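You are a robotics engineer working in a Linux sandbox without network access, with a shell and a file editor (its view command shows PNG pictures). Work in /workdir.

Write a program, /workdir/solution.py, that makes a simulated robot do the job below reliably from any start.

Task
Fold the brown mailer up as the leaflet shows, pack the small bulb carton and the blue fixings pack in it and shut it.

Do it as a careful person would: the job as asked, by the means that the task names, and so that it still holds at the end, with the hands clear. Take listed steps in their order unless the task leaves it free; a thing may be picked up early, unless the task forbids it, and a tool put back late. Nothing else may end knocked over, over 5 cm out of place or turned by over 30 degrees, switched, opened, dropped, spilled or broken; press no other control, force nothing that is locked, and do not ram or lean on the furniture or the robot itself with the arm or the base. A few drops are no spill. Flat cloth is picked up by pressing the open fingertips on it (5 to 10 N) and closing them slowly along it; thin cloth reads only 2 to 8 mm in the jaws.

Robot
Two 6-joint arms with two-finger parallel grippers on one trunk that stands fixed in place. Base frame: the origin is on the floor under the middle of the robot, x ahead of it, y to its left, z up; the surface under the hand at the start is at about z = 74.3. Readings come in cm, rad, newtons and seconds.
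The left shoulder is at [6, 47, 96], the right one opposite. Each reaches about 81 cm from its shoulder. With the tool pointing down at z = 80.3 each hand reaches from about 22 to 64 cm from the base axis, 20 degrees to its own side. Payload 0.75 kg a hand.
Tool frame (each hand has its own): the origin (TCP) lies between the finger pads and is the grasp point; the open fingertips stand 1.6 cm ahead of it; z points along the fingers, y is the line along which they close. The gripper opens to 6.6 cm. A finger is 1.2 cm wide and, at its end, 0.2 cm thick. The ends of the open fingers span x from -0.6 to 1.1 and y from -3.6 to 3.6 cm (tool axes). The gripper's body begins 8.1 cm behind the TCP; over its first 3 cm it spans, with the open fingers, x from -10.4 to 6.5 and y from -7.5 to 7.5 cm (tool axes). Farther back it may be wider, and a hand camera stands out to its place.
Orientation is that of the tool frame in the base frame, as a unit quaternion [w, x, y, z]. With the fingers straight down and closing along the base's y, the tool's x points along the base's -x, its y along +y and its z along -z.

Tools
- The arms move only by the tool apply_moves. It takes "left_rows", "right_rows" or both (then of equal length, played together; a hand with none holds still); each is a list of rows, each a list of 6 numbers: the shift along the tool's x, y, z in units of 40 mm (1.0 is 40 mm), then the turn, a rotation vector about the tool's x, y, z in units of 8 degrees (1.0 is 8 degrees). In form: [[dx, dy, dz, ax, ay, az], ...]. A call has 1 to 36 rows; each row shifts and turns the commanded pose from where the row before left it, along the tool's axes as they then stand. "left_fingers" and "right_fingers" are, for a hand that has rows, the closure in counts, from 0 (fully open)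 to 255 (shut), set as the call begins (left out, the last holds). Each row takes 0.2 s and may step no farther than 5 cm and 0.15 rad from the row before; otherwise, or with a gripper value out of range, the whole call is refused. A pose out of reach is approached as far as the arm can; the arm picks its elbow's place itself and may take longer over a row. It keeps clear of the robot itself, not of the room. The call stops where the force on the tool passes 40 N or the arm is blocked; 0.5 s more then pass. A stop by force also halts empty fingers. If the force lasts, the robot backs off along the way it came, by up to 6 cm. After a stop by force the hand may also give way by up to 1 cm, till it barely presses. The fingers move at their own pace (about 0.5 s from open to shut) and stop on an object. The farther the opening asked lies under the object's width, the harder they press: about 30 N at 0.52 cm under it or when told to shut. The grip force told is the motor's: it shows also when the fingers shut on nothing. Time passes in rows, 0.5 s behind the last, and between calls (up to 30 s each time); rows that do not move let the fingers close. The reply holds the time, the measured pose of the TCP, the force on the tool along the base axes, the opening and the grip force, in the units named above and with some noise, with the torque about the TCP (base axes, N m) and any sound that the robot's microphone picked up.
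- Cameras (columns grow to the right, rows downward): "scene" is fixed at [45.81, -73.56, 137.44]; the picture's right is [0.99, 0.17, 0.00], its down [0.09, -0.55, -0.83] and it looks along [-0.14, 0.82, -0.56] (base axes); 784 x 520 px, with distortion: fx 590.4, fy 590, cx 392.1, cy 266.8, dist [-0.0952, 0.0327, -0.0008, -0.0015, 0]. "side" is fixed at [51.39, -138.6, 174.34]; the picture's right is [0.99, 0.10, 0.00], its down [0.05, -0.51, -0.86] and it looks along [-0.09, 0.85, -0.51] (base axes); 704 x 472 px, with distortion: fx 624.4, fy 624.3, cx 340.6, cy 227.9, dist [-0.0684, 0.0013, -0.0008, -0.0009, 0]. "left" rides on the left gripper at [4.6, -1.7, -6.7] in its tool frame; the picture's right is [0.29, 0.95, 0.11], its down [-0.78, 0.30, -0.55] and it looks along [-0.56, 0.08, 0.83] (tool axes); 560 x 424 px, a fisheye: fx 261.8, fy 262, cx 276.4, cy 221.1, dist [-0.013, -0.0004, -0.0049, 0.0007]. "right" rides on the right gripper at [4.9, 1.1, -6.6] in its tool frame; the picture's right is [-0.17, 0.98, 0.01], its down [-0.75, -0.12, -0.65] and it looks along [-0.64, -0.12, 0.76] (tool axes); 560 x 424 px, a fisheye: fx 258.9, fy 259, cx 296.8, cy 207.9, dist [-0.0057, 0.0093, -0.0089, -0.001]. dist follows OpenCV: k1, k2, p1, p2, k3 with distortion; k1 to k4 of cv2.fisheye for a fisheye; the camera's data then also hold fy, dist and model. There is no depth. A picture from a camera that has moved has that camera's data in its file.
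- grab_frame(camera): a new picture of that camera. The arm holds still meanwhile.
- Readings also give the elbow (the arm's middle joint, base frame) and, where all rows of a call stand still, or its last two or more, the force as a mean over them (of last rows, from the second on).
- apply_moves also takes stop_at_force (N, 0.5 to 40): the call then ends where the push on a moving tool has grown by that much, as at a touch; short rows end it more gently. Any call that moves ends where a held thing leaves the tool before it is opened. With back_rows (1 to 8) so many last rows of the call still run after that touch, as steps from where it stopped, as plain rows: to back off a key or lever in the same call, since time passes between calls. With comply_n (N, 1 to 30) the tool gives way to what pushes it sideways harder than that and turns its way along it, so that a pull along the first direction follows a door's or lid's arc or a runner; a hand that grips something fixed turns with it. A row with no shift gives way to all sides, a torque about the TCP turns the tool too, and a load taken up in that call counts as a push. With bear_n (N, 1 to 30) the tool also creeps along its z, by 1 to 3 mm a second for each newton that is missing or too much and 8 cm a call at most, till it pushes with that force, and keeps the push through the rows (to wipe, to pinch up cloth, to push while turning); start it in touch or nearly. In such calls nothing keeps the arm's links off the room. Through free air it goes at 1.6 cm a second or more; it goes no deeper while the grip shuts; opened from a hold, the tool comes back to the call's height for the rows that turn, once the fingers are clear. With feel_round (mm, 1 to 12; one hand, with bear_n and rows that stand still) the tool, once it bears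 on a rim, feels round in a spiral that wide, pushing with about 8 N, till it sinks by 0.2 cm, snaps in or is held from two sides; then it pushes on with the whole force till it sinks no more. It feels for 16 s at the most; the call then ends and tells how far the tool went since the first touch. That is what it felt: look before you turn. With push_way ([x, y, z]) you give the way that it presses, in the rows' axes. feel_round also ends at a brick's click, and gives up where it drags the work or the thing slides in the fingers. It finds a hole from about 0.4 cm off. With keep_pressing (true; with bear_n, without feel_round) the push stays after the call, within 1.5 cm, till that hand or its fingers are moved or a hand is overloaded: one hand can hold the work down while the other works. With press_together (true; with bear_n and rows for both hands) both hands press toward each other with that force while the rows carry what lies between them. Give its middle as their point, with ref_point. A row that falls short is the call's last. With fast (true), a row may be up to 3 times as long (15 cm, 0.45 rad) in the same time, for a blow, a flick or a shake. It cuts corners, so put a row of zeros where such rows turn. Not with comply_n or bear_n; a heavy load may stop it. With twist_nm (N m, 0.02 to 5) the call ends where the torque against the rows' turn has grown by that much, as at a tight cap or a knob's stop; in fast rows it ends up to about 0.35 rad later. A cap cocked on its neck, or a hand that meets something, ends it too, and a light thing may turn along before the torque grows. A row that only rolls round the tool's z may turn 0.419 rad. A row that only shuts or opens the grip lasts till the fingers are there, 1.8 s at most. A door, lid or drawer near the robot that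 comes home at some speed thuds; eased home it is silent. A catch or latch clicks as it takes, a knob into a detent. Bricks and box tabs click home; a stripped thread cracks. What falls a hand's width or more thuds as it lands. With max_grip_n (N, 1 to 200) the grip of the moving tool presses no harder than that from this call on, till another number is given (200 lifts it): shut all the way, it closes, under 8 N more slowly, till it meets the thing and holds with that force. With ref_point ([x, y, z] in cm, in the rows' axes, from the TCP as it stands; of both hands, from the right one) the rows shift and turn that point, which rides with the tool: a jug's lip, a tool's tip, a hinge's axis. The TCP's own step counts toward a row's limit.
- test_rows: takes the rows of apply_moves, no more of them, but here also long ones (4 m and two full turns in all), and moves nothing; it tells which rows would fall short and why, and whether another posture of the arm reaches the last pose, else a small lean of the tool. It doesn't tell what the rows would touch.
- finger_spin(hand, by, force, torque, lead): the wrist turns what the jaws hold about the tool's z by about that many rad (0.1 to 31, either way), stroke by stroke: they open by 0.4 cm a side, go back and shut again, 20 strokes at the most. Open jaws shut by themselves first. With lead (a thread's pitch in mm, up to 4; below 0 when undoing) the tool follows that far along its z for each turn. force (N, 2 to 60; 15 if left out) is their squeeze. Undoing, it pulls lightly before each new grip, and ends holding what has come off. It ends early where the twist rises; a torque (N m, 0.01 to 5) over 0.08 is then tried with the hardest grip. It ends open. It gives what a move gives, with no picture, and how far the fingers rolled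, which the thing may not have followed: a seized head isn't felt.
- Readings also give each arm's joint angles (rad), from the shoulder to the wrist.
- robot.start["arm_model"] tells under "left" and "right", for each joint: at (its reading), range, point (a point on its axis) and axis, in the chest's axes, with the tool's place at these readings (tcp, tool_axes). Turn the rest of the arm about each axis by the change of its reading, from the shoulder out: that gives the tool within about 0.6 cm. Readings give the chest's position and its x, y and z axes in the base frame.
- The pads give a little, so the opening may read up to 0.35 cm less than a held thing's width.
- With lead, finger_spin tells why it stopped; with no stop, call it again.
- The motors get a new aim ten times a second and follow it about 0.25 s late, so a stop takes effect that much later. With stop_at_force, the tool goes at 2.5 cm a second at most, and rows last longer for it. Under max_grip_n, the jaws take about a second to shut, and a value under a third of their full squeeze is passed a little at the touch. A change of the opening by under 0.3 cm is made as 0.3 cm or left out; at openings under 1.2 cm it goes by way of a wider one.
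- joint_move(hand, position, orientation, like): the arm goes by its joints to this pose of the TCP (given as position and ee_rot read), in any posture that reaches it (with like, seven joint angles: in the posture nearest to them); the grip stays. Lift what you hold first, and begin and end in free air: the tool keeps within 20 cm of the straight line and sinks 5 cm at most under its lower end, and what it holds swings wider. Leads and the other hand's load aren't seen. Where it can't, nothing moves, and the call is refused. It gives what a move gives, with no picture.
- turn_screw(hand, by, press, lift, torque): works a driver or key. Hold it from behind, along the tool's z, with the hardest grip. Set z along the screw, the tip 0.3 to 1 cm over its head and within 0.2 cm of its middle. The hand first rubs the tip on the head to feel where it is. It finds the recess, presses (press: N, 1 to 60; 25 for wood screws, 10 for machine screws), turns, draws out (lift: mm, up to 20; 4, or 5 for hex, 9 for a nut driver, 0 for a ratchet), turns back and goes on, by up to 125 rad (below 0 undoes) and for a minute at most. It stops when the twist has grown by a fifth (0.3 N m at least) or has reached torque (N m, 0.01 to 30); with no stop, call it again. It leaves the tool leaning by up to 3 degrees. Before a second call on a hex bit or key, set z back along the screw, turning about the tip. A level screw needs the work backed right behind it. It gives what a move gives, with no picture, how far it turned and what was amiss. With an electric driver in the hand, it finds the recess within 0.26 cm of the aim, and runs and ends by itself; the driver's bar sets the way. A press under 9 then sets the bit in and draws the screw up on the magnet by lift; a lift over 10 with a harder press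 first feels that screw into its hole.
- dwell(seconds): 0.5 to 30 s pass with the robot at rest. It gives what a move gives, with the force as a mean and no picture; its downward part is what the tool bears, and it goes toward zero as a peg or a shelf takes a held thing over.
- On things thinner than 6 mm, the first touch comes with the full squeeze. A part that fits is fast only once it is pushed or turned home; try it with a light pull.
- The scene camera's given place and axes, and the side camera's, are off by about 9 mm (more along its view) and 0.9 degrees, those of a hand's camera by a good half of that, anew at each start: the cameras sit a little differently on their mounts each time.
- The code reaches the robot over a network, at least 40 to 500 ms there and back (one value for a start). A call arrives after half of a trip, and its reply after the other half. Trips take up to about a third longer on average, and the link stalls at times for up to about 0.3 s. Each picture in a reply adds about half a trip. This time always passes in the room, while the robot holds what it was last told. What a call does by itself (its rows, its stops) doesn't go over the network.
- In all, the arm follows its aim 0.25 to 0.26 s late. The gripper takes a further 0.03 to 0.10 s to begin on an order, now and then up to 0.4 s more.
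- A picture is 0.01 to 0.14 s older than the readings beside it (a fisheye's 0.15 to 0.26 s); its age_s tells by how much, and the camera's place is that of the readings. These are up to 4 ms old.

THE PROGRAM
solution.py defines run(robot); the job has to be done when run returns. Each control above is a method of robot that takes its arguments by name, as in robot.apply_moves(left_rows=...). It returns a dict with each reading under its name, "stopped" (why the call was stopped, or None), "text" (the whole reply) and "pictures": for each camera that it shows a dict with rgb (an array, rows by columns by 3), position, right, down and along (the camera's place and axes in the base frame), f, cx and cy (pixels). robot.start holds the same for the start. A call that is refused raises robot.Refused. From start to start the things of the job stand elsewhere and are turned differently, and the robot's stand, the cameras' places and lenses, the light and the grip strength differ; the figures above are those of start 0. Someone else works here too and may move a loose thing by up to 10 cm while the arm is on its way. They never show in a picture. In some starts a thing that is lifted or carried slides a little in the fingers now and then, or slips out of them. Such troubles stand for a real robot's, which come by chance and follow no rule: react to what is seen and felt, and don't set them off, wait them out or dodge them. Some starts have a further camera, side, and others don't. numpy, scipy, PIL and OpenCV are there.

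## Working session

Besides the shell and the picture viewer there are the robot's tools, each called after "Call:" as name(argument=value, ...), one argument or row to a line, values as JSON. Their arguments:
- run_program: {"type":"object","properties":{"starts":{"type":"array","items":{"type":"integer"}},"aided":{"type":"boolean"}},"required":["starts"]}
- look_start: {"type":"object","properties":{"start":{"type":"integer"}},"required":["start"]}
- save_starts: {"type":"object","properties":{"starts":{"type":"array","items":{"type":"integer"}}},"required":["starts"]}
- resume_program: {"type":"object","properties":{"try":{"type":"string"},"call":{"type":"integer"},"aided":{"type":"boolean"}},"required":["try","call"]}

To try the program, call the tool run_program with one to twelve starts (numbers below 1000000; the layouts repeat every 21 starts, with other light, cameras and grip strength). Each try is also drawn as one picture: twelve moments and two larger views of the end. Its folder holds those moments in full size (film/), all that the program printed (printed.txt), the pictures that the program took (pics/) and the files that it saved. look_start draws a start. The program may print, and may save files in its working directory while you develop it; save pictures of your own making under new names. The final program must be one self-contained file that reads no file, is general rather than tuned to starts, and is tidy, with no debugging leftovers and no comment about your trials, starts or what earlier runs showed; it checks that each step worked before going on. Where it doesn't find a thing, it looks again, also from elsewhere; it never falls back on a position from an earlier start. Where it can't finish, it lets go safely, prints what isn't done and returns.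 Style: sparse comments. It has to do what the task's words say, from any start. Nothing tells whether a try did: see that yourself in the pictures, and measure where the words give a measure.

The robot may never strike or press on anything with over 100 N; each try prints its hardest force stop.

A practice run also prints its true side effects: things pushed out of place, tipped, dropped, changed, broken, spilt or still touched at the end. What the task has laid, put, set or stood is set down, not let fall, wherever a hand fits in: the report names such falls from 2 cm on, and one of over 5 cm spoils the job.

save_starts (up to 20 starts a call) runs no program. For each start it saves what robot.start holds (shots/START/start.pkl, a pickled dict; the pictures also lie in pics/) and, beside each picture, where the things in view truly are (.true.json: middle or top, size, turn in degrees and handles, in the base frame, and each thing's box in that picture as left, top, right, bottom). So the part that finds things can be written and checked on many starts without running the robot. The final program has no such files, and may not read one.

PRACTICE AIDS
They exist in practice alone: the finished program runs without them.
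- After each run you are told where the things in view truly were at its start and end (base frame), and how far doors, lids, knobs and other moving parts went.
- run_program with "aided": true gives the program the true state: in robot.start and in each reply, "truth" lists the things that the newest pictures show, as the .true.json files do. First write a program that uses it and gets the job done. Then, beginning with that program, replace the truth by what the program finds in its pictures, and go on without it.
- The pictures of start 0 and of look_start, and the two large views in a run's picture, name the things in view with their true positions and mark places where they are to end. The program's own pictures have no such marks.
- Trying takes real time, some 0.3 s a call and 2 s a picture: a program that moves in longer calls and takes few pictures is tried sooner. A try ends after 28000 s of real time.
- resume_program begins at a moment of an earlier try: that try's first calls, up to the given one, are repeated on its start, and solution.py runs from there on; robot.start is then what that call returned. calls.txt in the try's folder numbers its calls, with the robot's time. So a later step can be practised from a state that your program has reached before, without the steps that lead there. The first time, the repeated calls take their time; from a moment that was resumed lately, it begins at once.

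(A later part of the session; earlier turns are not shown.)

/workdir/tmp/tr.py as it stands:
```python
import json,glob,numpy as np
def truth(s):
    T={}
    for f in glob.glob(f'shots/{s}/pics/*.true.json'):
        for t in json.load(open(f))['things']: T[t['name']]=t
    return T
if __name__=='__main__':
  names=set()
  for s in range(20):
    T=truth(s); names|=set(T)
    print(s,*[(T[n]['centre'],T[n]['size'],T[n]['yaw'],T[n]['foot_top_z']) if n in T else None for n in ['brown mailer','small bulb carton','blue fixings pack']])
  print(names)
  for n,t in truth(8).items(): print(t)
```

View /workdir/tmp/a.png

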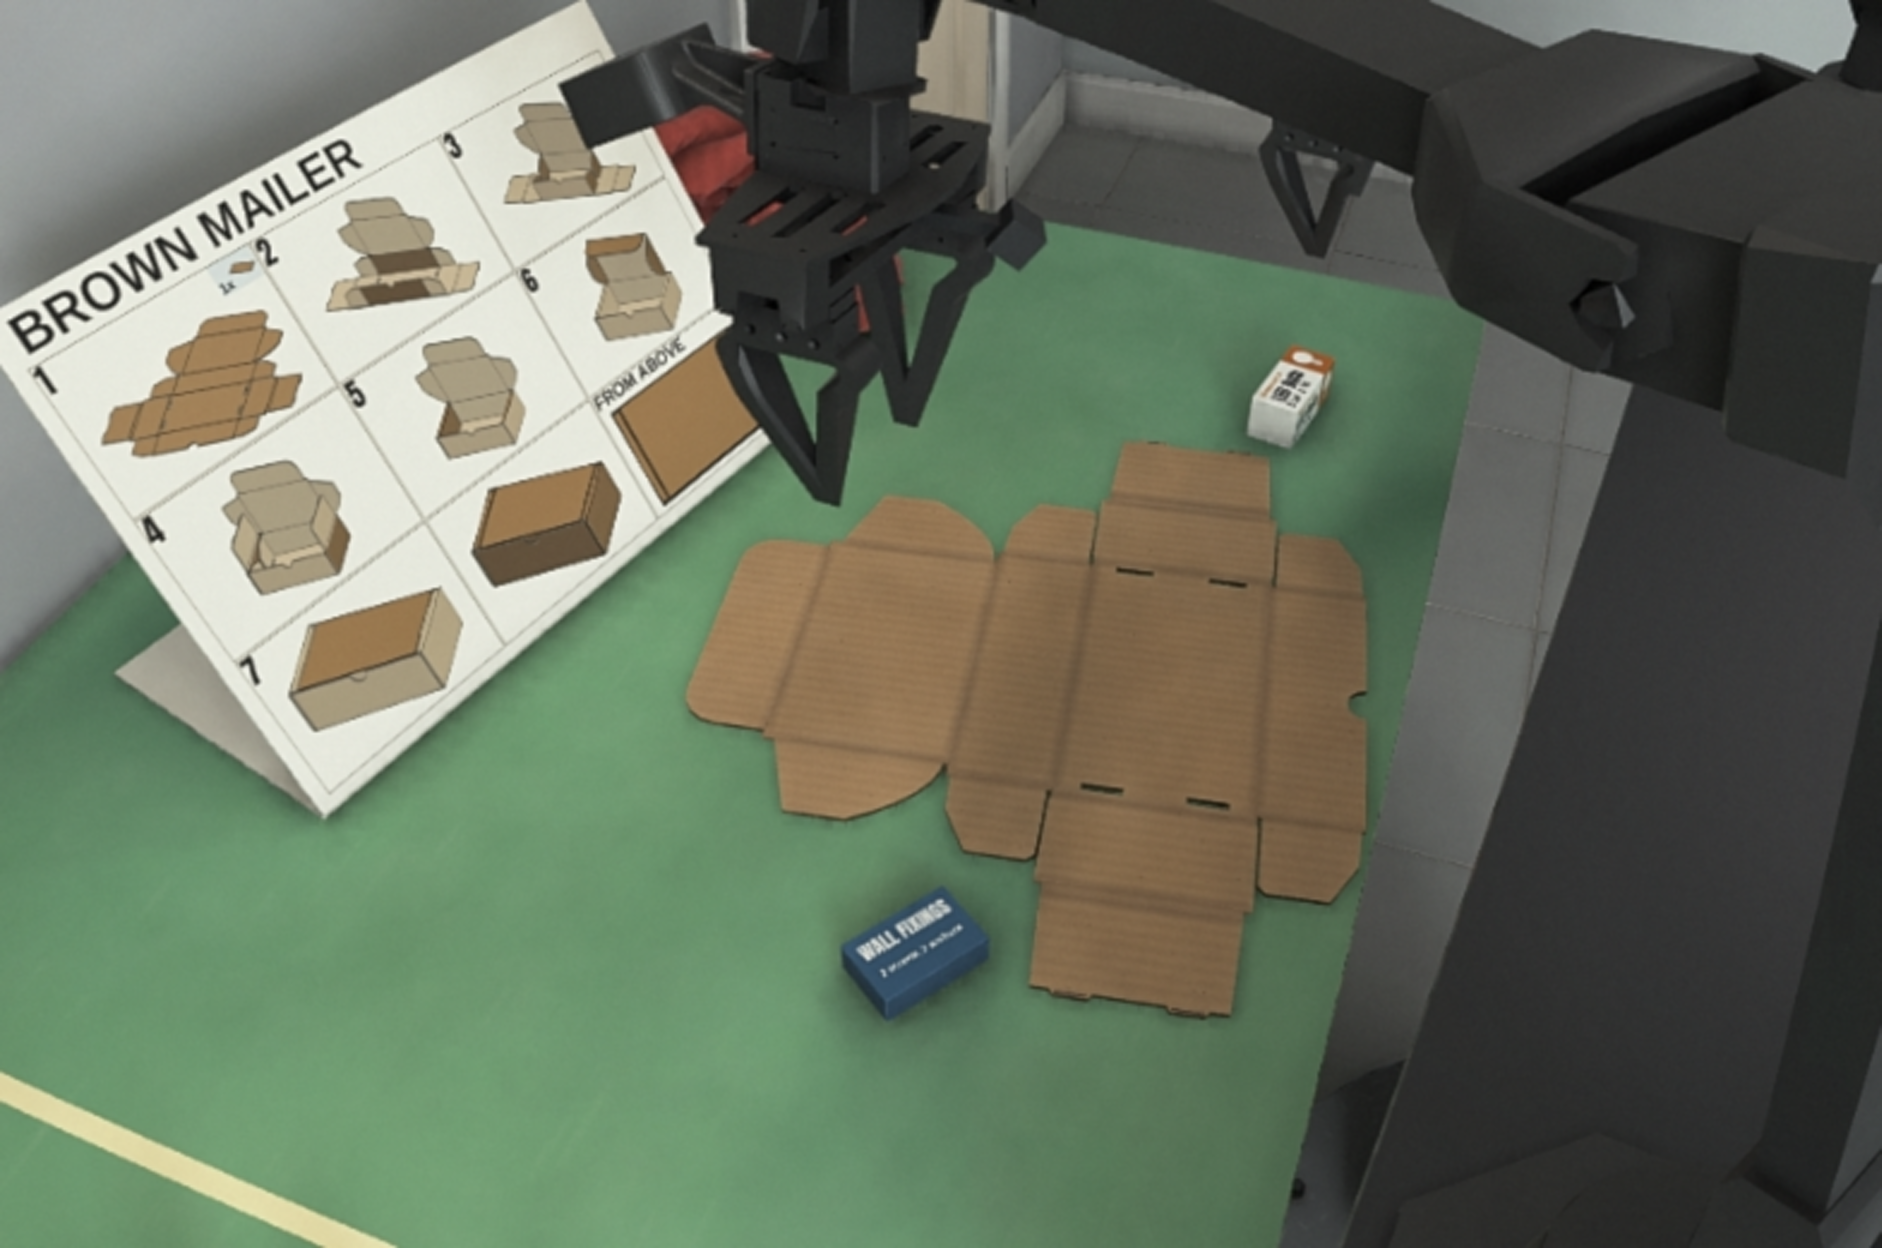

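```bash
cd /workdir; cat > tmp/geo.py <<'E'
import sys; sys.path.insert(0,'tmp')
from tr import *
import collections
A=collections.defaultdict(list)
for s in range(20):
    T=truth(s); m=T['brown mailer']
    try:
        a=np.array(T['brown mailer left inner wall']['centre'])-np.array(T['brown mailer right inner wall']['centre'])
    except KeyError: continue
    v=a/np.linalg.norm(a); u=np.array([v[1],-v[0],0]); R=np.array([u,v,[0,0,1]])
    c=np.array(m['centre'])
    for n,t in T.items():
        if 'mailer' not in n: continue
        for k in ['centre','pivot','top']:
            if k in t: A[n,k].append(R@(np.array(t[k])-c))
        if 'handles' in t: A[n,'h'].append(R@(np.array(t['handles'][0])-c))
        if 'axis' in t: A[n,'ax'].append(R@(np.array(t['axis'])))
for k in sorted(A): print(k,np.round(np.mean(A[k],0),2),np.round(np.std(A[k],0),2),len(A[k]))
for s in range(20):
    T=truth(s)
    print(s,T.get('red work t-shirt'),T.get('amber bulb'))
E
python3 tmp/geo.py
```

```text
('brown mailer', 'centre') [0. 0. 0.] [0. 0. 0.] 18
('brown mailer back wall', 'ax') [ 0. -1.  0.] [0. 0. 0.] 16
('brown mailer back wall', 'centre') [8.32 0.01 0.  ] [0.04 0.05 0.  ] 16
('brown mailer back wall', 'pivot') [5.4  0.01 0.  ] [0.04 0.04 0.  ] 16
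('brown mailer front wall', 'ax') [-0.  1.  0.] [0. 0. 0.] 14
('brown mailer front wall', 'centre') [-8.27  0.01  0.  ] [0.03 0.04 0.  ] 14
('brown mailer front wall', 'pivot') [-5.4   0.01  0.  ] [0.04 0.05 0.  ] 14
('brown mailer inside', 'top') [ 0.4  -0.    0.16] [0.04 0.04 0.05] 18
('brown mailer left back ear', 'ax') [1. 0. 0.] [0. 0. 0.] 13
('brown mailer left back ear', 'centre') [ 8.14 11.36  0.  ] [0.04 0.04 0.  ] 13
('brown mailer left back ear', 'h') [ 7.76 13.19  0.  ] [0.04 0.04 0.  ] 13
('brown mailer left back ear', 'pivot') [8.38 8.98 0.  ] [0.03 0.03 0.  ] 13
('brown mailer left front ear', 'ax') [1. 0. 0.] [0. 0. 0.] 15
('brown mailer left front ear', 'centre') [-8.18 11.36  0.  ] [0.03 0.04 0.  ] 15
('brown mailer left front ear', 'h') [-7.78 13.18  0.  ] [0.05 0.03 0.  ] 15
('brown mailer left front ear', 'pivot') [-8.38  8.98  0.  ] [0.04 0.04 0.  ] 15
('brown mailer left inner wall', 'ax') [1. 0. 0.] [0. 0. 0.] 18
('brown mailer left inner wall', 'centre') [ 0.   18.66  0.  ] [0.04 0.04 0.  ] 18
('brown mailer left inner wall', 'h') [-2.000e-02  2.074e+01  0.000e+00] [0.05 0.04 0.  ] 18
('brown mailer left inner wall', 'pivot') [-0.02 15.82  0.  ] [0.04 0.04 0.  ] 18
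('brown mailer left lid wing', 'ax') [1. 0. 0.] [0. 0. 0.] 8
('brown mailer left lid wing', 'centre') [16.49 10.33  0.  ] [0.06 0.02 0.  ] 8
('brown mailer left lid wing', 'h') [17.59 12.34  0.  ] [0.05 0.03 0.  ] 8
('brown mailer left lid wing', 'pivot') [16.26  8.2   0.  ] [0.05 0.02 0.  ] 8
('brown mailer left outer wall', 'ax') [1. 0. 0.] [0. 0. 0.] 17
('brown mailer left outer wall', 'centre') [-0.03 12.25  0.  ] [0.04 0.05 0.  ] 17
('brown mailer left outer wall', 'pivot') [-0.01  9.33  0.  ] [0.04 0.04 0.  ] 17
('brown mailer left wall top', 'ax') [1. 0. 0.] [0. 0. 0.] 17
('brown mailer left wall top', 'centre') [-1.00e-02  1.55e+01  0.00e+00] [0.05 0.03 0.  ] 17
('brown mailer left wall top', 'pivot') [-1.000e-02  1.514e+01  0.000e+00] [0.05 0.04 0.  ] 17
('brown mailer lid', 'ax') [ 0. -1.  0.] [0. 0. 0.] 7
('brown mailer lid', 'centre') [16.45 -0.    0.  ] [0.04 0.04 0.  ] 7
('brown mailer lid', 'pivot') [ 1.122e+01 -1.000e-02  0.000e+00] [0.04 0.03 0.  ] 7
('brown mailer right back ear', 'ax') [-1. -0.  0.] [0. 0. 0.] 14
('brown mailer right back ear', 'centre') [  8.16 -11.34   0.  ] [0.06 0.03 0.  ] 14
('brown mailer right back ear', 'h') [  7.79 -13.18   0.  ] [0.05 0.03 0.  ] 14
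('brown mailer right back ear', 'pivot') [ 8.38 -8.99  0.  ] [0.05 0.04 0.  ] 14
('brown mailer right front ear', 'ax') [-1. -0.  0.] [0. 0. 0.] 10
('brown mailer right front ear', 'centre') [ -8.16 -11.36   0.  ] [0.03 0.03 0.  ] 10
('brown mailer right front ear', 'h') [ -7.76 -13.19   0.  ] [0.04 0.05 0.  ] 10
('brown mailer right front ear', 'pivot') [-8.37 -8.99  0.  ] [0.06 0.03 0.  ] 10
('brown mailer right inner wall', 'ax') [-1. -0.  0.] [0. 0. 0.] 18
('brown mailer right inner wall', 'centre') [  0.   -18.66   0.  ] [0.04 0.04 0.  ] 18
('brown mailer right inner wall', 'h') [ 2.000e-02 -2.073e+01  0.000e+00] [0.06 0.04 0.  ] 18
('brown mailer right inner wall', 'pivot') [ 1.00e-02 -1.58e+01  0.00e+00] [0.05 0.03 0.  ] 18
('brown mailer right lid wing', 'ax') [-1. -0.  0.] [0. 0. 0.] 11
('brown mailer right lid wing', 'centre') [ 16.54 -10.33   0.  ] [0.05 0.04 0.  ] 11
('brown mailer right lid wing', 'h') [ 17.61 -12.3    0.  ] [0.04 0.04 0.  ] 11
('brown mailer right lid wing', 'pivot') [16.3  -8.18  0.  ] [0.04 0.05 0.  ] 11
('brown mailer right outer wall', 'ax') [-1. -0.  0.] [0. 0. 0.] 17
('brown mailer right outer wall', 'centre') [  0.   -12.25   0.  ] [0.05 0.04 0.  ] 17
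('brown mailer right outer wall', 'pivot') [-0.01 -9.32  0.  ] [0.05 0.03 0.  ] 17
('brown mailer right wall top', 'ax') [-1. -0.  0.] [0. 0. 0.] 17
('brown mailer right wall top', 'centre') [  0.   -15.47   0.  ] [0.05 0.03 0.  ] 17
('brown mailer right wall top', 'pivot') [ -0.   -15.13   0.  ] [0.03 0.03 0.  ] 17
('brown mailer tuck flap', 'ax') [-0. -1.  0.] [0.01 0.   0.  ] 2
('brown mailer tuck flap', 'centre') [24.27 -0.03  0.  ] [0.01 0.01 0.  ] 2
('brown mailer tuck flap', 'h') [26.02 -0.04  0.  ] [0.01 0.04 0.  ] 2
('brown mailer tuck flap', 'pivot') [21.71 -0.04  0.  ] [0.05 0.01 0.  ] 2
0 None None
1 None None
2 None None
3 None None
4 None None
5 None None
6 None None
7 None None
8 None None
9 None {'name': 'amber bulb', 'centre': [47.8, 56.6, 76.2], 'size': [3.4, 3.4, 5.4], 'yaw': -93.0, 'tilt': 0, 'foot_top_z': [73.5, 79.0], 'box': [407, 166, 430, 190]}
10 None None
11 None None
12 {'name': 'red work t-shirt', 'centre': [69.9, -37.5, 78.3], 'corners': [[55.4, -30.5, 74.7], [59.5, -45.6, 74.1], [77.2, -44.2, 80.1], [77.4, -28.9, 74.2]], 'top_z': 88.4, 'own_corners': [[69.5, -28.1, 74.3], [71.8, -38.7, 74.1], [57.4, -29.0, 75.1], [76.2, -30.9, 74.1]], 'lies_open': 0.12, 'neck': [66.3, -48.4, 74.4]} None
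13 None None
14 None None
15 None None
16 None None
17 None None
18 None None
19 None None
```

```bash
cd /workdir; which gcc g++ cc clang; python3 -V; python3 -c "import matplotlib" ; python3 -c "import numba"; cat > solution.py <<'E'
import numpy as np, time, pickle, os
def run(robot):
    print(os.getcwd())
    def show(r):
        print(r['text']); print(list(r.keys())); print('pics',list(r['pictures'])); print('truth' in r and len(r['truth']))
    print(robot.start.get('truth'))
    t=time.time()
    r=robot.apply_moves(left_rows=[[0]*6]); show(r); print(time.time()-t)
    for i in range(3):
        r=robot.apply_moves(left_rows=[[0]*6]); print(r['time'],r['left_position'],r['left_ee_rot'],r['left_contact_force'])
    for i in range(4):
        r=robot.apply_moves(left_rows=[[0,0,0.25,0,0,0]]); print(r['time'],r['left_position'],r['left_ee_rot'],r['left_contact_force'])
    for i in range(4):
        r=robot.apply_moves(left_rows=[[0,0,-0.25,0,0,0]]); print(r['time'],r['left_position'],r['left_ee_rot'],r['left_contact_force'])
    for i in range(4):
        r=robot.apply_moves(left_rows=[[0,0.1,0,0,0,0]]); print(r['time'],r['left_position'],r['left_ee_rot'],r['left_contact_force'])
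    print(time.time()-t)
    r=robot.test_rows(left_rows=[[0,-2,0,0,0,0]]*8); show(r)
    r=robot.grab_frame(camera='left'); show(r); print(time.time()-t)
    r=robot.dwell(seconds=0.5); show(r); print(time.time()-t)
E
```

```text
Python 3.13.15which: no gcc in (/usr/local/sbin:/usr/local/bin:/usr/sbin:/usr/bin:/sbin:/bin)
which: no g++ in (/usr/local/sbin:/usr/local/bin:/usr/sbin:/usr/bin:/sbin:/bin)
which: no cc in (/usr/local/sbin:/usr/local/bin:/usr/sbin:/usr/bin:/sbin:/bin)
which: no clang in (/usr/local/sbin:/usr/local/bin:/usr/sbin:/usr/bin:/sbin:/bin)
Traceback (most recent call last):
  File "<string>", line 1, in <module>
    import matplotlib
ModuleNotFoundError: No module named 'matplotlib'
Traceback (most recent call last):
  File "<string>", line 1, in <module>
    import numba
ModuleNotFoundError: No module named 'numba'
```

Call:
run_program(
  starts=[12],
  aided=true,
)

```text
start 12: the program ran to its end; ended at 17 s after 19 calls; force stops 0; side effects: none; picture: runs/002_start12/film.png
truly, at the start (base frame, cm): brown mailer middle [34.0, -6.4, 74.1], turned -88.0 degrees; small bulb carton middle [31.1, -35.5, 75.4], turned -76.0 degrees; brown mailer inside top [34.4, -6.4, 74.2], turned -88.0 degrees; blue fixings pack middle [35.5, 29.2, 74.8], turned -104.0 degrees; brown mailer right inner wall middle [34.5, -25.1, 74.1], turned to 0.0 degrees (shut 90.0, open 0.0); brown mailer right wall top middle [34.4, -21.9, 74.1], turned to 0.0 degrees (shut 90.0, open 0.0); brown mailer right back ear middle [42.5, -17.5, 74.1], turned to 0.0 degrees (shut 90.0, open 0.0); brown mailer left front ear middle [25.5, 4.7, 74.1], turned to -0.0 degrees (shut 90.0, open 0.0); brown mailer left outer wall middle [33.6,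 5.8, 74.1], turned to -0.0 degrees (shut 90.0, open 0.0); brown mailer left wall top middle [33.5, 9.1, 74.1], turned to 0.0 degrees (shut 90.0, open 0.0); brown mailer right outer wall middle [34.3, -18.7, 74.1], turned to -0.0 degrees (shut 90.0, open 0.0); brown mailer right lid wing middle [50.8, -16.3, 74.1], turned to 0.0 degrees (shut 90.0, open 0.0); brown mailer left inner wall middle [33.4, 12.2, 74.1], turned to 0.0 degrees (shut 90.0, open 0.0); brown mailer front wall middle [25.7, -6.7, 74.1], turned to 0.0 degrees (shut 90.0, open 0.0); red work t-shirt middle [69.9, -37.5, 78.3], its own corners (two of the hem, then the upper outer ends) [[69.5, -28.1, 74.3], [71.8, -38.7, 74.1], [57.4, -29.0, 75.1], [76.2, -30.9, 74.1]], the middle of its top edge [66.3, -48.4, 74.4], 12% lying open; brown mailer left back ear middle [41.8, 5.2, 74.1], turned to 0.0 degrees (shut 90.0, open 0.0)
truly, at the end (base frame, cm): brown mailer middle [34.0, -6.4, 74.1], turned -88.0 degrees; small bulb carton middle [31.1, -35.5, 75.4], turned -76.0 degrees; brown mailer inside top [34.4, -6.4, 74.2], turned -88.0 degrees; blue fixings pack middle [35.5, 29.2, 74.8], turned -104.0 degrees; brown mailer right inner wall middle [34.5, -25.1, 74.1], turned to 0.0 degrees (shut 90.0, open 0.0); brown mailer left front ear middle [25.5, 4.7, 74.1], turned to -0.0 degrees (shut 90.0, open 0.0); brown mailer right wall top middle [34.4, -21.9, 74.1], turned to 0.0 degrees (shut 90.0, open 0.0); brown mailer right back ear middle [42.5, -17.5, 74.1], turned to 0.0 degrees (shut 90.0, open 0.0); brown mailer left outer wall middle [33.6, 5.8, 74.1], turned to -0.0 degrees (shut 90.0, open 0.0); brown mailer left wall top middle [33.5, 9.1, 74.1], turned to 0.0 degrees (shut 90.0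, open 0.0); brown mailer left inner wall middle [33.4, 12.2, 74.1], turned to 0.0 degrees (shut 90.0, open 0.0); brown mailer right lid wing middle [50.8, -16.3, 74.1], turned to 0.0 degrees (shut 90.0, open 0.0); brown mailer right outer wall middle [34.3, -18.7, 74.1], turned to -0.0 degrees (shut 90.0, open 0.0); brown mailer front wall middle [25.7, -6.7, 74.1], turned to 0.0 degrees (shut 90.0, open 0.0); brown mailer left back ear middle [41.8, 5.2, 74.1], turned to 0.0 degrees (shut 90.0, open 0.0); red work t-shirt middle [69.9, -37.5, 78.3], its own corners (two of the hem, then the upper outer ends) [[69.5, -28.1, 74.3], [71.8, -38.7, 74.1], [57.4, -29.0, 75.1], [76.2, -30.9, 74.1]], the middle of its top edge [66.3, -48.4, 74.4], 12% lying open
truly, parts that move: brown mailer right inner wall turns from 90 (shut) to 0 (open) degrees: 0 at the start, 0 to 0 on the way, 0 at the end; brown mailer right wall top turns from 90 (shut) to 0 (open) degrees: 0 at the start, 0 to 0 on the way, 0 at the end; brown mailer right back ear turns from 90 (shut) to 0 (open) degrees: 0 at the start, 0 to 0 on the way, 0 at the end; brown mailer left front ear turns from 90 (shut) to 0 (open) degrees: -0 at the start, -0 to -0 on the way, -0 at the end; brown mailer left outer wall turns from 90 (shut) to 0 (open) degrees: -0 at the start, -0 to -0 on the way, -0 at the end; brown mailer left wall top turns from 90 (shut) to 0 (open) degrees: 0 at the start, 0 to 0 on the way, 0 at the end; brown mailer right outer wall turns from 90 (shut) to 0 (open) degrees: -0 at the start, -0 to -0 on the way, -0 at the end; brown mailer right lid wing turns from 90 (shut) to 0 (open) degrees: 0 at the start, 0 to 0 on the way, 0 at the end
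8, 4.58, 105.77] [-0.004, 0.003, 1.0, 0.009] [1.4, -4.3, 2.1]
4.7 [28.52, 4.53, 104.45] [-0.005, 0.003, 1.0, 0.011] [5.1, -9.8, 3.1]
5.6 [28.55, 4.51, 103.27] [-0.006, 0.003, 1.0, 0.013] [5.6, -12.0, 3.6]
6.6 [28.51, 4.52, 102.03] [-0.007, 0.003, 1.0, 0.015] [6.1, -12.2, 2.9]
7.5 [28.56, 4.48, 101.19] [-0.006, 0.003, 1.0, 0.013] [5.4, -10.5, 3.1]
8.5 [28.46, 4.62, 101.66] [-0.009, 0.003, 1.0, 0.016] [0.3, 0.3, -4.2]
9.4 [28.45, 4.66, 102.84] [-0.008, 0.003, 1.0, 0.016] [0.1, 0.9, -4.3]
10.4 [28.46, 4.6, 104.15] [-0.006, 0.003, 1.0, 0.012] [-2.2, 3.8, -3.3]
11.3 [28.42, 4.65, 105.46] [-0.004, 0.003, 1.0, 0.01] [-4.2, 6.4, -5.5]
12.2 [28.51, 4.79, 105.27] [-0.006, 0.003, 1.0, 0.012] [5.8, -11.0, 4.4]
13.2 [28.58, 5.14, 105.08] [-0.007, 0.002, 1.0, 0.014] [6.9, -12.3, 5.2]
14.1 [28.52, 5.58, 105.12] [-0.007, 0.002, 1.0, 0.014] [7.7, -12.7, 5.0]
15.0 [28.47, 5.99, 105.16] [-0.007, 0.003, 1.0, 0.014] [7.4, -13.1, 5.0]
13.247661828994751
left hand would fall short: row 1, 2, 3, 4, 5, 6, 7, 8 (row 1: the arm is stretched; short by 1.5 cm and 0.0 rad; no clear posture reaches the last pose from here)
['stopped', 'text', 'left hand would fall short', 'truth', 'pictures']
pics []
16
taken
['stopped', 'text', 'taken', 'truth', 'pictures']
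pics ['left']
16
14.456815004348755
time: 16.8
left_position: [28.47, 5.99, 105.14]
left_ee_rot: [-0.007, 0.003, 1.0, 0.014]
left_contact_force: [7.2, -12.3, 4.6]
left_mean force: [6.2, -12.44, 4.56]
left_torque: [0.23, 0.04, 0.03]
left_opening: 6.59
left_finger_force: 0.1
left_joint angles: [1.07, 0.421, 0.0, 1.011, 0.0, 1.742, 1.065]
left_elbow: [14.51, 31.48, 121.0]
right_position: [45.1, -33.49, 101.58]
right_ee_rot: [-0.005, -0.001, 1.0, -0.003]
right_contact_force: [4.8, 1.9, 2.7]
right_mean force: [4.53, 1.44, 2.64]
right_torque: [-0.09, 0.15, -0.01]
right_opening: 6.59
right_finger_force: 0.0
right_joint angles: [0.333, 0.197, 0.0, 1.464, -0.002, 1.492, 0.332]
right_elbow: [17.09, -43.2, 124.31]
chest position: [0.01, 0.01, 95.99]
chest axes: [[1.0, 0.0, 0.0], [0.0, 1.0, 0.0], [0.0, 0.0, 1.0]]
['stopped', 'text', 'time', 'left_position', 'left_ee_rot', 'left_contact_force', 'left_mean force', 'left_torque', 'left_opening', 'left_finger_force', 'left_joint angles', 'left_elbow', 'right_position', 'right_ee_rot', 'right_contact_force', 'right_mean force', 'right_torque', 'right_opening', 'right_finger_force', 'right_joint angles', 'right_elbow', 'chest position', 'chest axes', 'truth', 'pictures']
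pics []
16
15.43634581565857
```

```bash
cd /workdir; ls -R runs | head -40; cut -c1-600 runs/002_start12/printed.txt | head -50; cat runs/002_start12/calls.txt | head
```

```text
runs:
002_start12

runs/002_start12:
calls.txt
film
film.png
pics
printed.txt
solution.py

runs/002_start12/film:
00_0s.png
01_0s.png
02_6s.png
03_6s.png
04_6s.png
05_11s.png
06_11s.png
07_17s.png
08_17s.png
09_17s.png
10_17s.png
11_17s.png

runs/002_start12/pics:
000_left.json
000_left.png
000_right.json
000_right.png
000_scene.json
000_scene.png
000_side.json
000_side.png
020_left.json
020_left.png
/workdir/runs/002_start12
[{'name': 'brown mailer', 'centre': [34.0, -6.4, 74.1], 'size': [18.6, 10.8, 0.3], 'yaw': -88.0, 'tilt': 0, 'foot_top_z': [73.9, 74.2]}, {'name': 'small bulb carton', 'centre': [31.1, -35.5, 75.4], 'size': [6.7, 3.0, 3.0], 'yaw': -76.0, 'tilt': 0, 'foot_top_z': [73.9, 76.9]}, {'name': 'brown mailer inside', 'top': [34.4, -6.4, 74.2], 'size': [14.2, 8.1], 'yaw': -88.0}, {'name': 'blue fixings pack', 'centre': [35.5, 29.2, 74.8], 'size': [6.5, 4.2, 1.7], 'yaw': -104.0, 'tilt': 0, 'foot_top_z': [73.9, 75.6]}, {'name': 'brown mailer right inner wall', 'centre': [34.5, -25.1, 74.1], 'handles': [[34
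time: 0.9
left_position: [28.48, 4.58, 105.77]
left_ee_rot: [-0.004, 0.003, 1.0, 0.009]
left_contact_force: [2.1, -3.5, 3.2]
left_mean force: [1.87, -3.55, 2.63]
left_torque: [0.24, 0.04, 0.03]
left_opening: 6.59
left_finger_force: 0.0
left_joint angles: [1.084, 0.471, 0.0, 0.909, 0.0, 1.78, 1.077]
left_elbow: [14.78, 30.29, 120.0]
right_position: [45.1, -33.49, 101.59]
right_ee_rot: [-0.005, -0.001, 1.0, -0.003]
right_contact_force: [3.2, 1.4, 1.8]
right_mean force: [3.44, 1.36, 1.84]
right_torque: [-0.06, 0.2, -0.01]
right_opening: 6.59
right_finger_force: 0.1
right_joint angles: [0.333, 0.197, 0.0, 1.464, -0.002, 1.494, 0.332]
right_elbow: [17.09, -43.2, 124.31]
left joints allow a turn about the tool's z of: [4.014, -1.92]
chest position: [0.01, 0.01, 95.99]
chest axes: [[1.0, 0.0, 0.0], [0.0, 1.0, 0.0], [0.0, 0.0, 1.0]]
['stopped', 'text', 'time', 'left_position', 'left_ee_rot', 'left_contact_force', 'left_mean force', 'left_torque', 'left_opening', 'left_finger_force', 'left_joint angles', 'left_elbow', 'right_position', 'right_ee_rot', 'right_contact_force', 'right_mean force', 'right_torque', 'right_opening', 'right_finger_force', 'right_joint angles', 'right_elbow', "left joints allow a turn about the tool's z of", 'chest position', 'chest axes', 'truth', 'pictures']
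pics []
16
0.7615246772766113
1.9 [28.48, 4.58, 105.77] [-0.004, 0.003, 1.0, 0.009] [2.2, -3.8, 2.6]
2.8 [28.48, 4.58, 105.77] [-0.004, 0.003, 1.0, 0.009] [2.6, -4.2, 2.8]
3.7 [28.48, 4.58, 105.77] [-0.004, 0.003, 1.0, 0.009] [1.4, -4.3, 2.1]
4.7 [28.52, 4.53, 104.45] [-0.005, 0.003, 1.0, 0.011] [5.1, -9.8, 3.1]
5.6 [28.55, 4.51, 103.27] [-0.006, 0.003, 1.0, 0.013] [5.6, -12.0, 3.6]
6.6 [28.51, 4.52, 102.03] [-0.007, 0.003, 1.0, 0.015] [6.1, -12.2, 2.9]
7.5 [28.56, 4.48, 101.19] [-0.006, 0.003, 1.0, 0.013] [5.4, -10.5, 3.1]
8.5 [28.46, 4.62, 101.66] [-0.009, 0.003, 1.0, 0.016] [0.3, 0.3, -4.2]
9.4 [28.45, 4.66, 102.84] [-0.008, 0.003, 1.0, 0.016] [0.1, 0.9, -4.3]
10.4 [28.46, 4.6, 104.15] [-0.006, 0.003, 1.0, 0.012] [-2.2, 3.8, -3.3]
11.3 [28.42, 4.65, 105.46] [-0.004, 0.003, 1.0, 0.01] [-4.2, 6.4, -5.5]
12.2 [28.51, 4.79, 105.27] [-0.006, 0.003, 1.0, 0.012] [5.8, -11.0, 4.4]
13.2 [28.58, 5.14, 105.08] [-0.007, 0.002, 1.0, 0.014] [6.9, -12.3, 5.2]
14.1 [28.52, 5.58, 105.12] [-0.007, 0.002, 1.0, 0.014] [7.7, -12.7, 5.0]
15.0 [28.47, 5.99, 105.16] [-0.007, 0.003, 1.0, 0.014] [7.4, -13.1, 5.0]
13.247661828994751
left hand would fall short: row 1, 2, 3, 4, 5, 6, 7, 8 (row 1: the arm is stretched; short by 1.5 cm and 0.0 rad; no clear posture reaches the last pose from here)
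['stopped', 'text', 'left hand would fall short', 'truth', 'pictures']
pics []
16
taken
['stopped', 'text', 'taken', 'truth', 'pictures']
1 0.9 s apply_moves
2 1.9 s apply_moves
3 2.8 s apply_moves
4 3.7 s apply_moves
5 4.7 s apply_moves
6 5.6 s apply_moves
7 6.6 s apply_moves
8 7.5 s apply_moves
9 8.5 s apply_moves
10 9.4 s apply_moves
```

View /workdir/runs/002_start12/film.png

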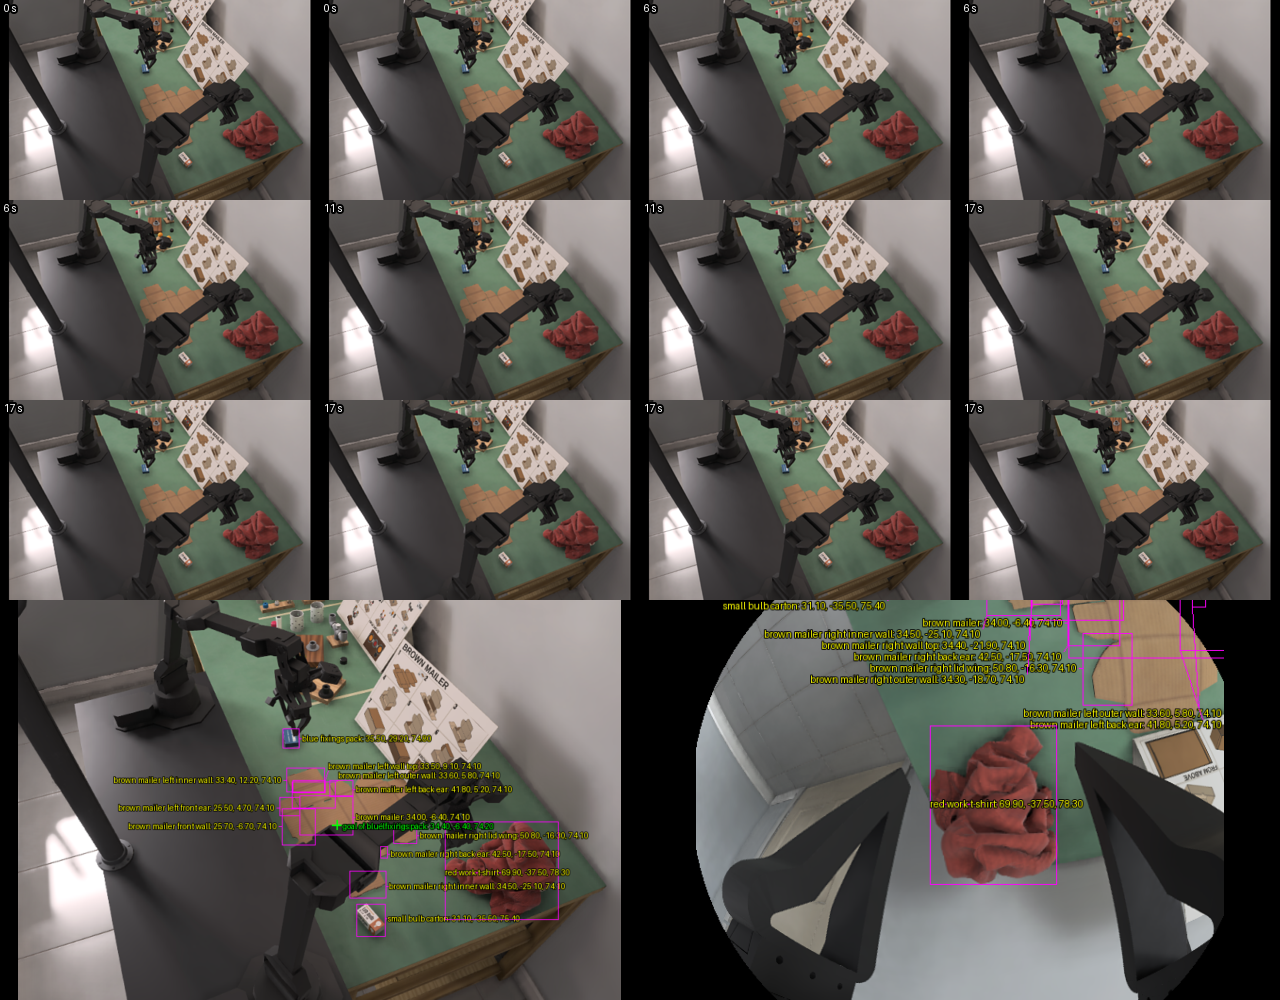

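```bash
cd /workdir; mkdir -p dev; cat > dev/base.py <<'E'
import numpy as np
import cv2
from scipy.spatial.transform import Rotation as Rot

X, Y, Z = np.eye(3)
HANDS = ("left", "right")
SIDE = {"left": 1.0, "right": -1.0}
rad, deg = np.radians, np.degrees


def unit(v):
    v = np.asarray(v, float)
    return v / np.linalg.norm(v, axis=-1, keepdims=True)


def rotvec(w):
    return cv2.Rodrigues(np.asarray(w, float))[0]


def logrot(R):
    return Rot.from_matrix(R).as_rotvec()


def pose(R=None, p=(0, 0, 0)):
    T = np.eye(4)
    if R is not None:
        T[:3, :3] = R
    T[:3, 3] = p
    return T


def inv(T):
    return pose(T[:3, :3].T, -T[:3, :3].T @ T[:3, 3])


def apply(T, pts):
    return np.asarray(pts, float) @ T[:3, :3].T + T[:3, 3]


def about(point, axis, angle):
    R = rotvec(np.asarray(axis, float) * angle)
    return pose(R, np.asarray(point, float) - R @ point)


def blend(A, B, t):
    R = A[:3, :3] @ rotvec(t * logrot(A[:3, :3].T @ B[:3, :3]))
    return pose(R, (1 - t) * A[:3, 3] + t * B[:3, 3])


class Picture:
    def __init__(self, data):
        self.rgb = np.ascontiguousarray(data["rgb"], np.uint8)
        axes = np.array([data["right"], data["down"], data["along"]], float).T
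        u, _, vt = np.linalg.svd(axes)
        self.T = pose(u @ vt, data["position"])
        self.f = np.array([data["f"], data.get("fy", data["f"])], float)
        self.c = np.array([data["cx"], data["cy"]], float)
        self.k = np.r_[np.asarray(data.get("dist", []), float), np.zeros(5)]
        self.fisheye = data.get("model") == "fisheye"

    def pixels(self, q):
        k = self.k
        if self.fisheye:
            r = np.maximum(np.hypot(q[..., 0], q[..., 1]), 1e-9)
            t = np.arctan2(r, q[..., 2])
            s = np.minimum(t * t, 1.7)
            d = t * (1 + s * (k[0] + s * (k[1] + s * (k[2] + s * k[3]))))
            return q[..., :2] * (d / r)[..., None] * self.f + self.c
        z = np.maximum(q[..., 2], 1e-3)
        x, y = q[..., 0] / z, q[..., 1] / z
        s = np.minimum(x * x + y * y, 1.5)
        g = 1 + s * (k[0] + s * (k[1] + s * k[4]))
        xd = x * g + 2 * k[2] * x * y + k[3] * (s + 2 * x * x)
        yd = y * g + k[2] * (s + 2 * y * y) + 2 * k[3] * x * y
        return np.stack([xd, yd], -1) * self.f + self.c

    def project(self, pts, T=None):
        return self.pixels(apply(inv(self.T if T is None else T), pts))

    def local_rays(self, px):
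        px = np.asarray(px, float).reshape(-1, 2)
        m = (px - self.c) / self.f
        for _ in range(8):
            if self.fisheye:
                t = np.maximum(np.linalg.norm(m, axis=1), 1e-9)
                q = np.c_[m * (np.sin(t) / t)[:, None], np.cos(t)]
            else:
                q = np.c_[m, np.ones(len(m))]
            m = m + (px - self.pixels(q)) / self.f
        return unit(q)

    def rays(self, px):
        return self.local_rays(px) @ self.T[:3, :3].T

    def on_plane(self, px, z):
        d = self.rays(px)
        return self.T[:3, 3] + d * ((z - self.T[2, 3]) / d[:, 2])[:, None]
E
cat > dev/util.py <<'E'
import sys,json,glob,pickle
sys.path.insert(0,'/workdir/dev')
from base import *
np.set_printoptions(precision=2,suppress=True,linewidth=200)
def truth(s):
    T={}
    for f in glob.glob(f'/workdir/shots/{s}/pics/*.true.json'):
        for t in json.load(open(f))['things']: T[t['name']]=t
    return T
CEN={'':(0,0),'back wall':(8.31,0),'front wall':(-8.27,0),'lid':(16.45,0),'tuck flap':(24.27,0)}
for n,sg in (('left',1),('right',-1)):
    CEN.update({n+' back ear':(8.16,sg*11.355),n+' front ear':(-8.16,sg*11.355),n+' inner wall':(0,sg*18.66),n+' outer wall':(0,sg*12.24),n+' wall top':(0,sg*15.48),n+' lid wing':(16.52,sg*10.33)})
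def flat_pose(T):
    A=[];B=[]
    for n,c in CEN.items():
        k=('brown mailer '+n).strip()
        if k in T: A.append(c);B.append(T[k]['centre'][:2])
    A=np.array(A);B=np.array(B);a=A-A.mean(0);b=B-B.mean(0)
    th=np.arctan2((a[:,0]*b[:,1]-a[:,1]*b[:,0]).sum(),(a*b).sum())
    R=rotvec(Z*th); p=B.mean(0)-R[:2,:2]@A.mean(0)
    m=T['brown mailer']; z=(m['centre'][2]-0.15+m['foot_top_z'][0])/2
    return pose(R,[p[0],p[1],z])
def start(s): return pickle.load(open(f'/workdir/shots/{s}/start.pkl','rb'))
def loadpic(path):
    d=json.load(open(path.replace('.png','.json'))); d['rgb']=cv2.imread(path)[:,:,::-1]; return Picture(d)
def rectify(pic,M,ur,vr,ppc,z=0.3):
    u=np.arange(ur[1],ur[0],-1/ppc);v=np.arange(vr[1],vr[0],-1/ppc)
    U,V=np.meshgrid(u,v,indexing='ij')
    px=pic.project(apply(M,np.stack([U,V,0*U+z],-1))).astype(np.float32)
    return cv2.remap(pic.rgb,px[...,0],px[...,1],cv2.INTER_CUBIC)
def save(name,rgb): cv2.imwrite('/workdir/tmp/'+name+'.png',np.ascontiguousarray(rgb[:,:,::-1]))
def grid(ims,n,w=None):
    if w: ims=[cv2.resize(i,(w,int(w*i.shape[0]/i.shape[1])),interpolation=cv2.INTER_AREA if w<i.shape[1] else cv2.INTER_CUBIC) for i in ims]
    h=max(i.shape[0] for i in ims);w=max(i.shape[1] for i in ims)
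    ims=[np.pad(i,((0,h-i.shape[0]),(0,w-i.shape[1]),(0,0))) for i in ims]
    while len(ims)%n: ims.append(np.zeros_like(ims[0]))
    return np.vstack([np.hstack(ims[i:i+n]) for i in range(0,len(ims),n)])
E
cat > tmp/a.py <<'E'
import sys; sys.path.insert(0,'dev')
from util import *
ims=[]
for s in [0,1,5,6,7,8,10,13,14,15,18,19]:
    M=flat_pose(truth(s)); p=Picture(start(s)['pictures']['scene'])
    im=rectify(p,pose(None,(0,0,M[2,3])),(0,90),(-70,70),3.4)
    for x in range(0,90,10): cv2.line(im,(0,int((90-x)*3.4)),(500,int((90-x)*3.4)),(255,255,255) if x in(20,60) else (90,90,90),1)
    cv2.line(im,(238,0),(238,400),(255,255,255),1)
    cv2.putText(im,str(s),(5,25),0,1,(255,255,0),2)
    ims.append(im)
save('a',grid(ims,4))
E
python3 tmp/a.py
```

```text
(no output)
```

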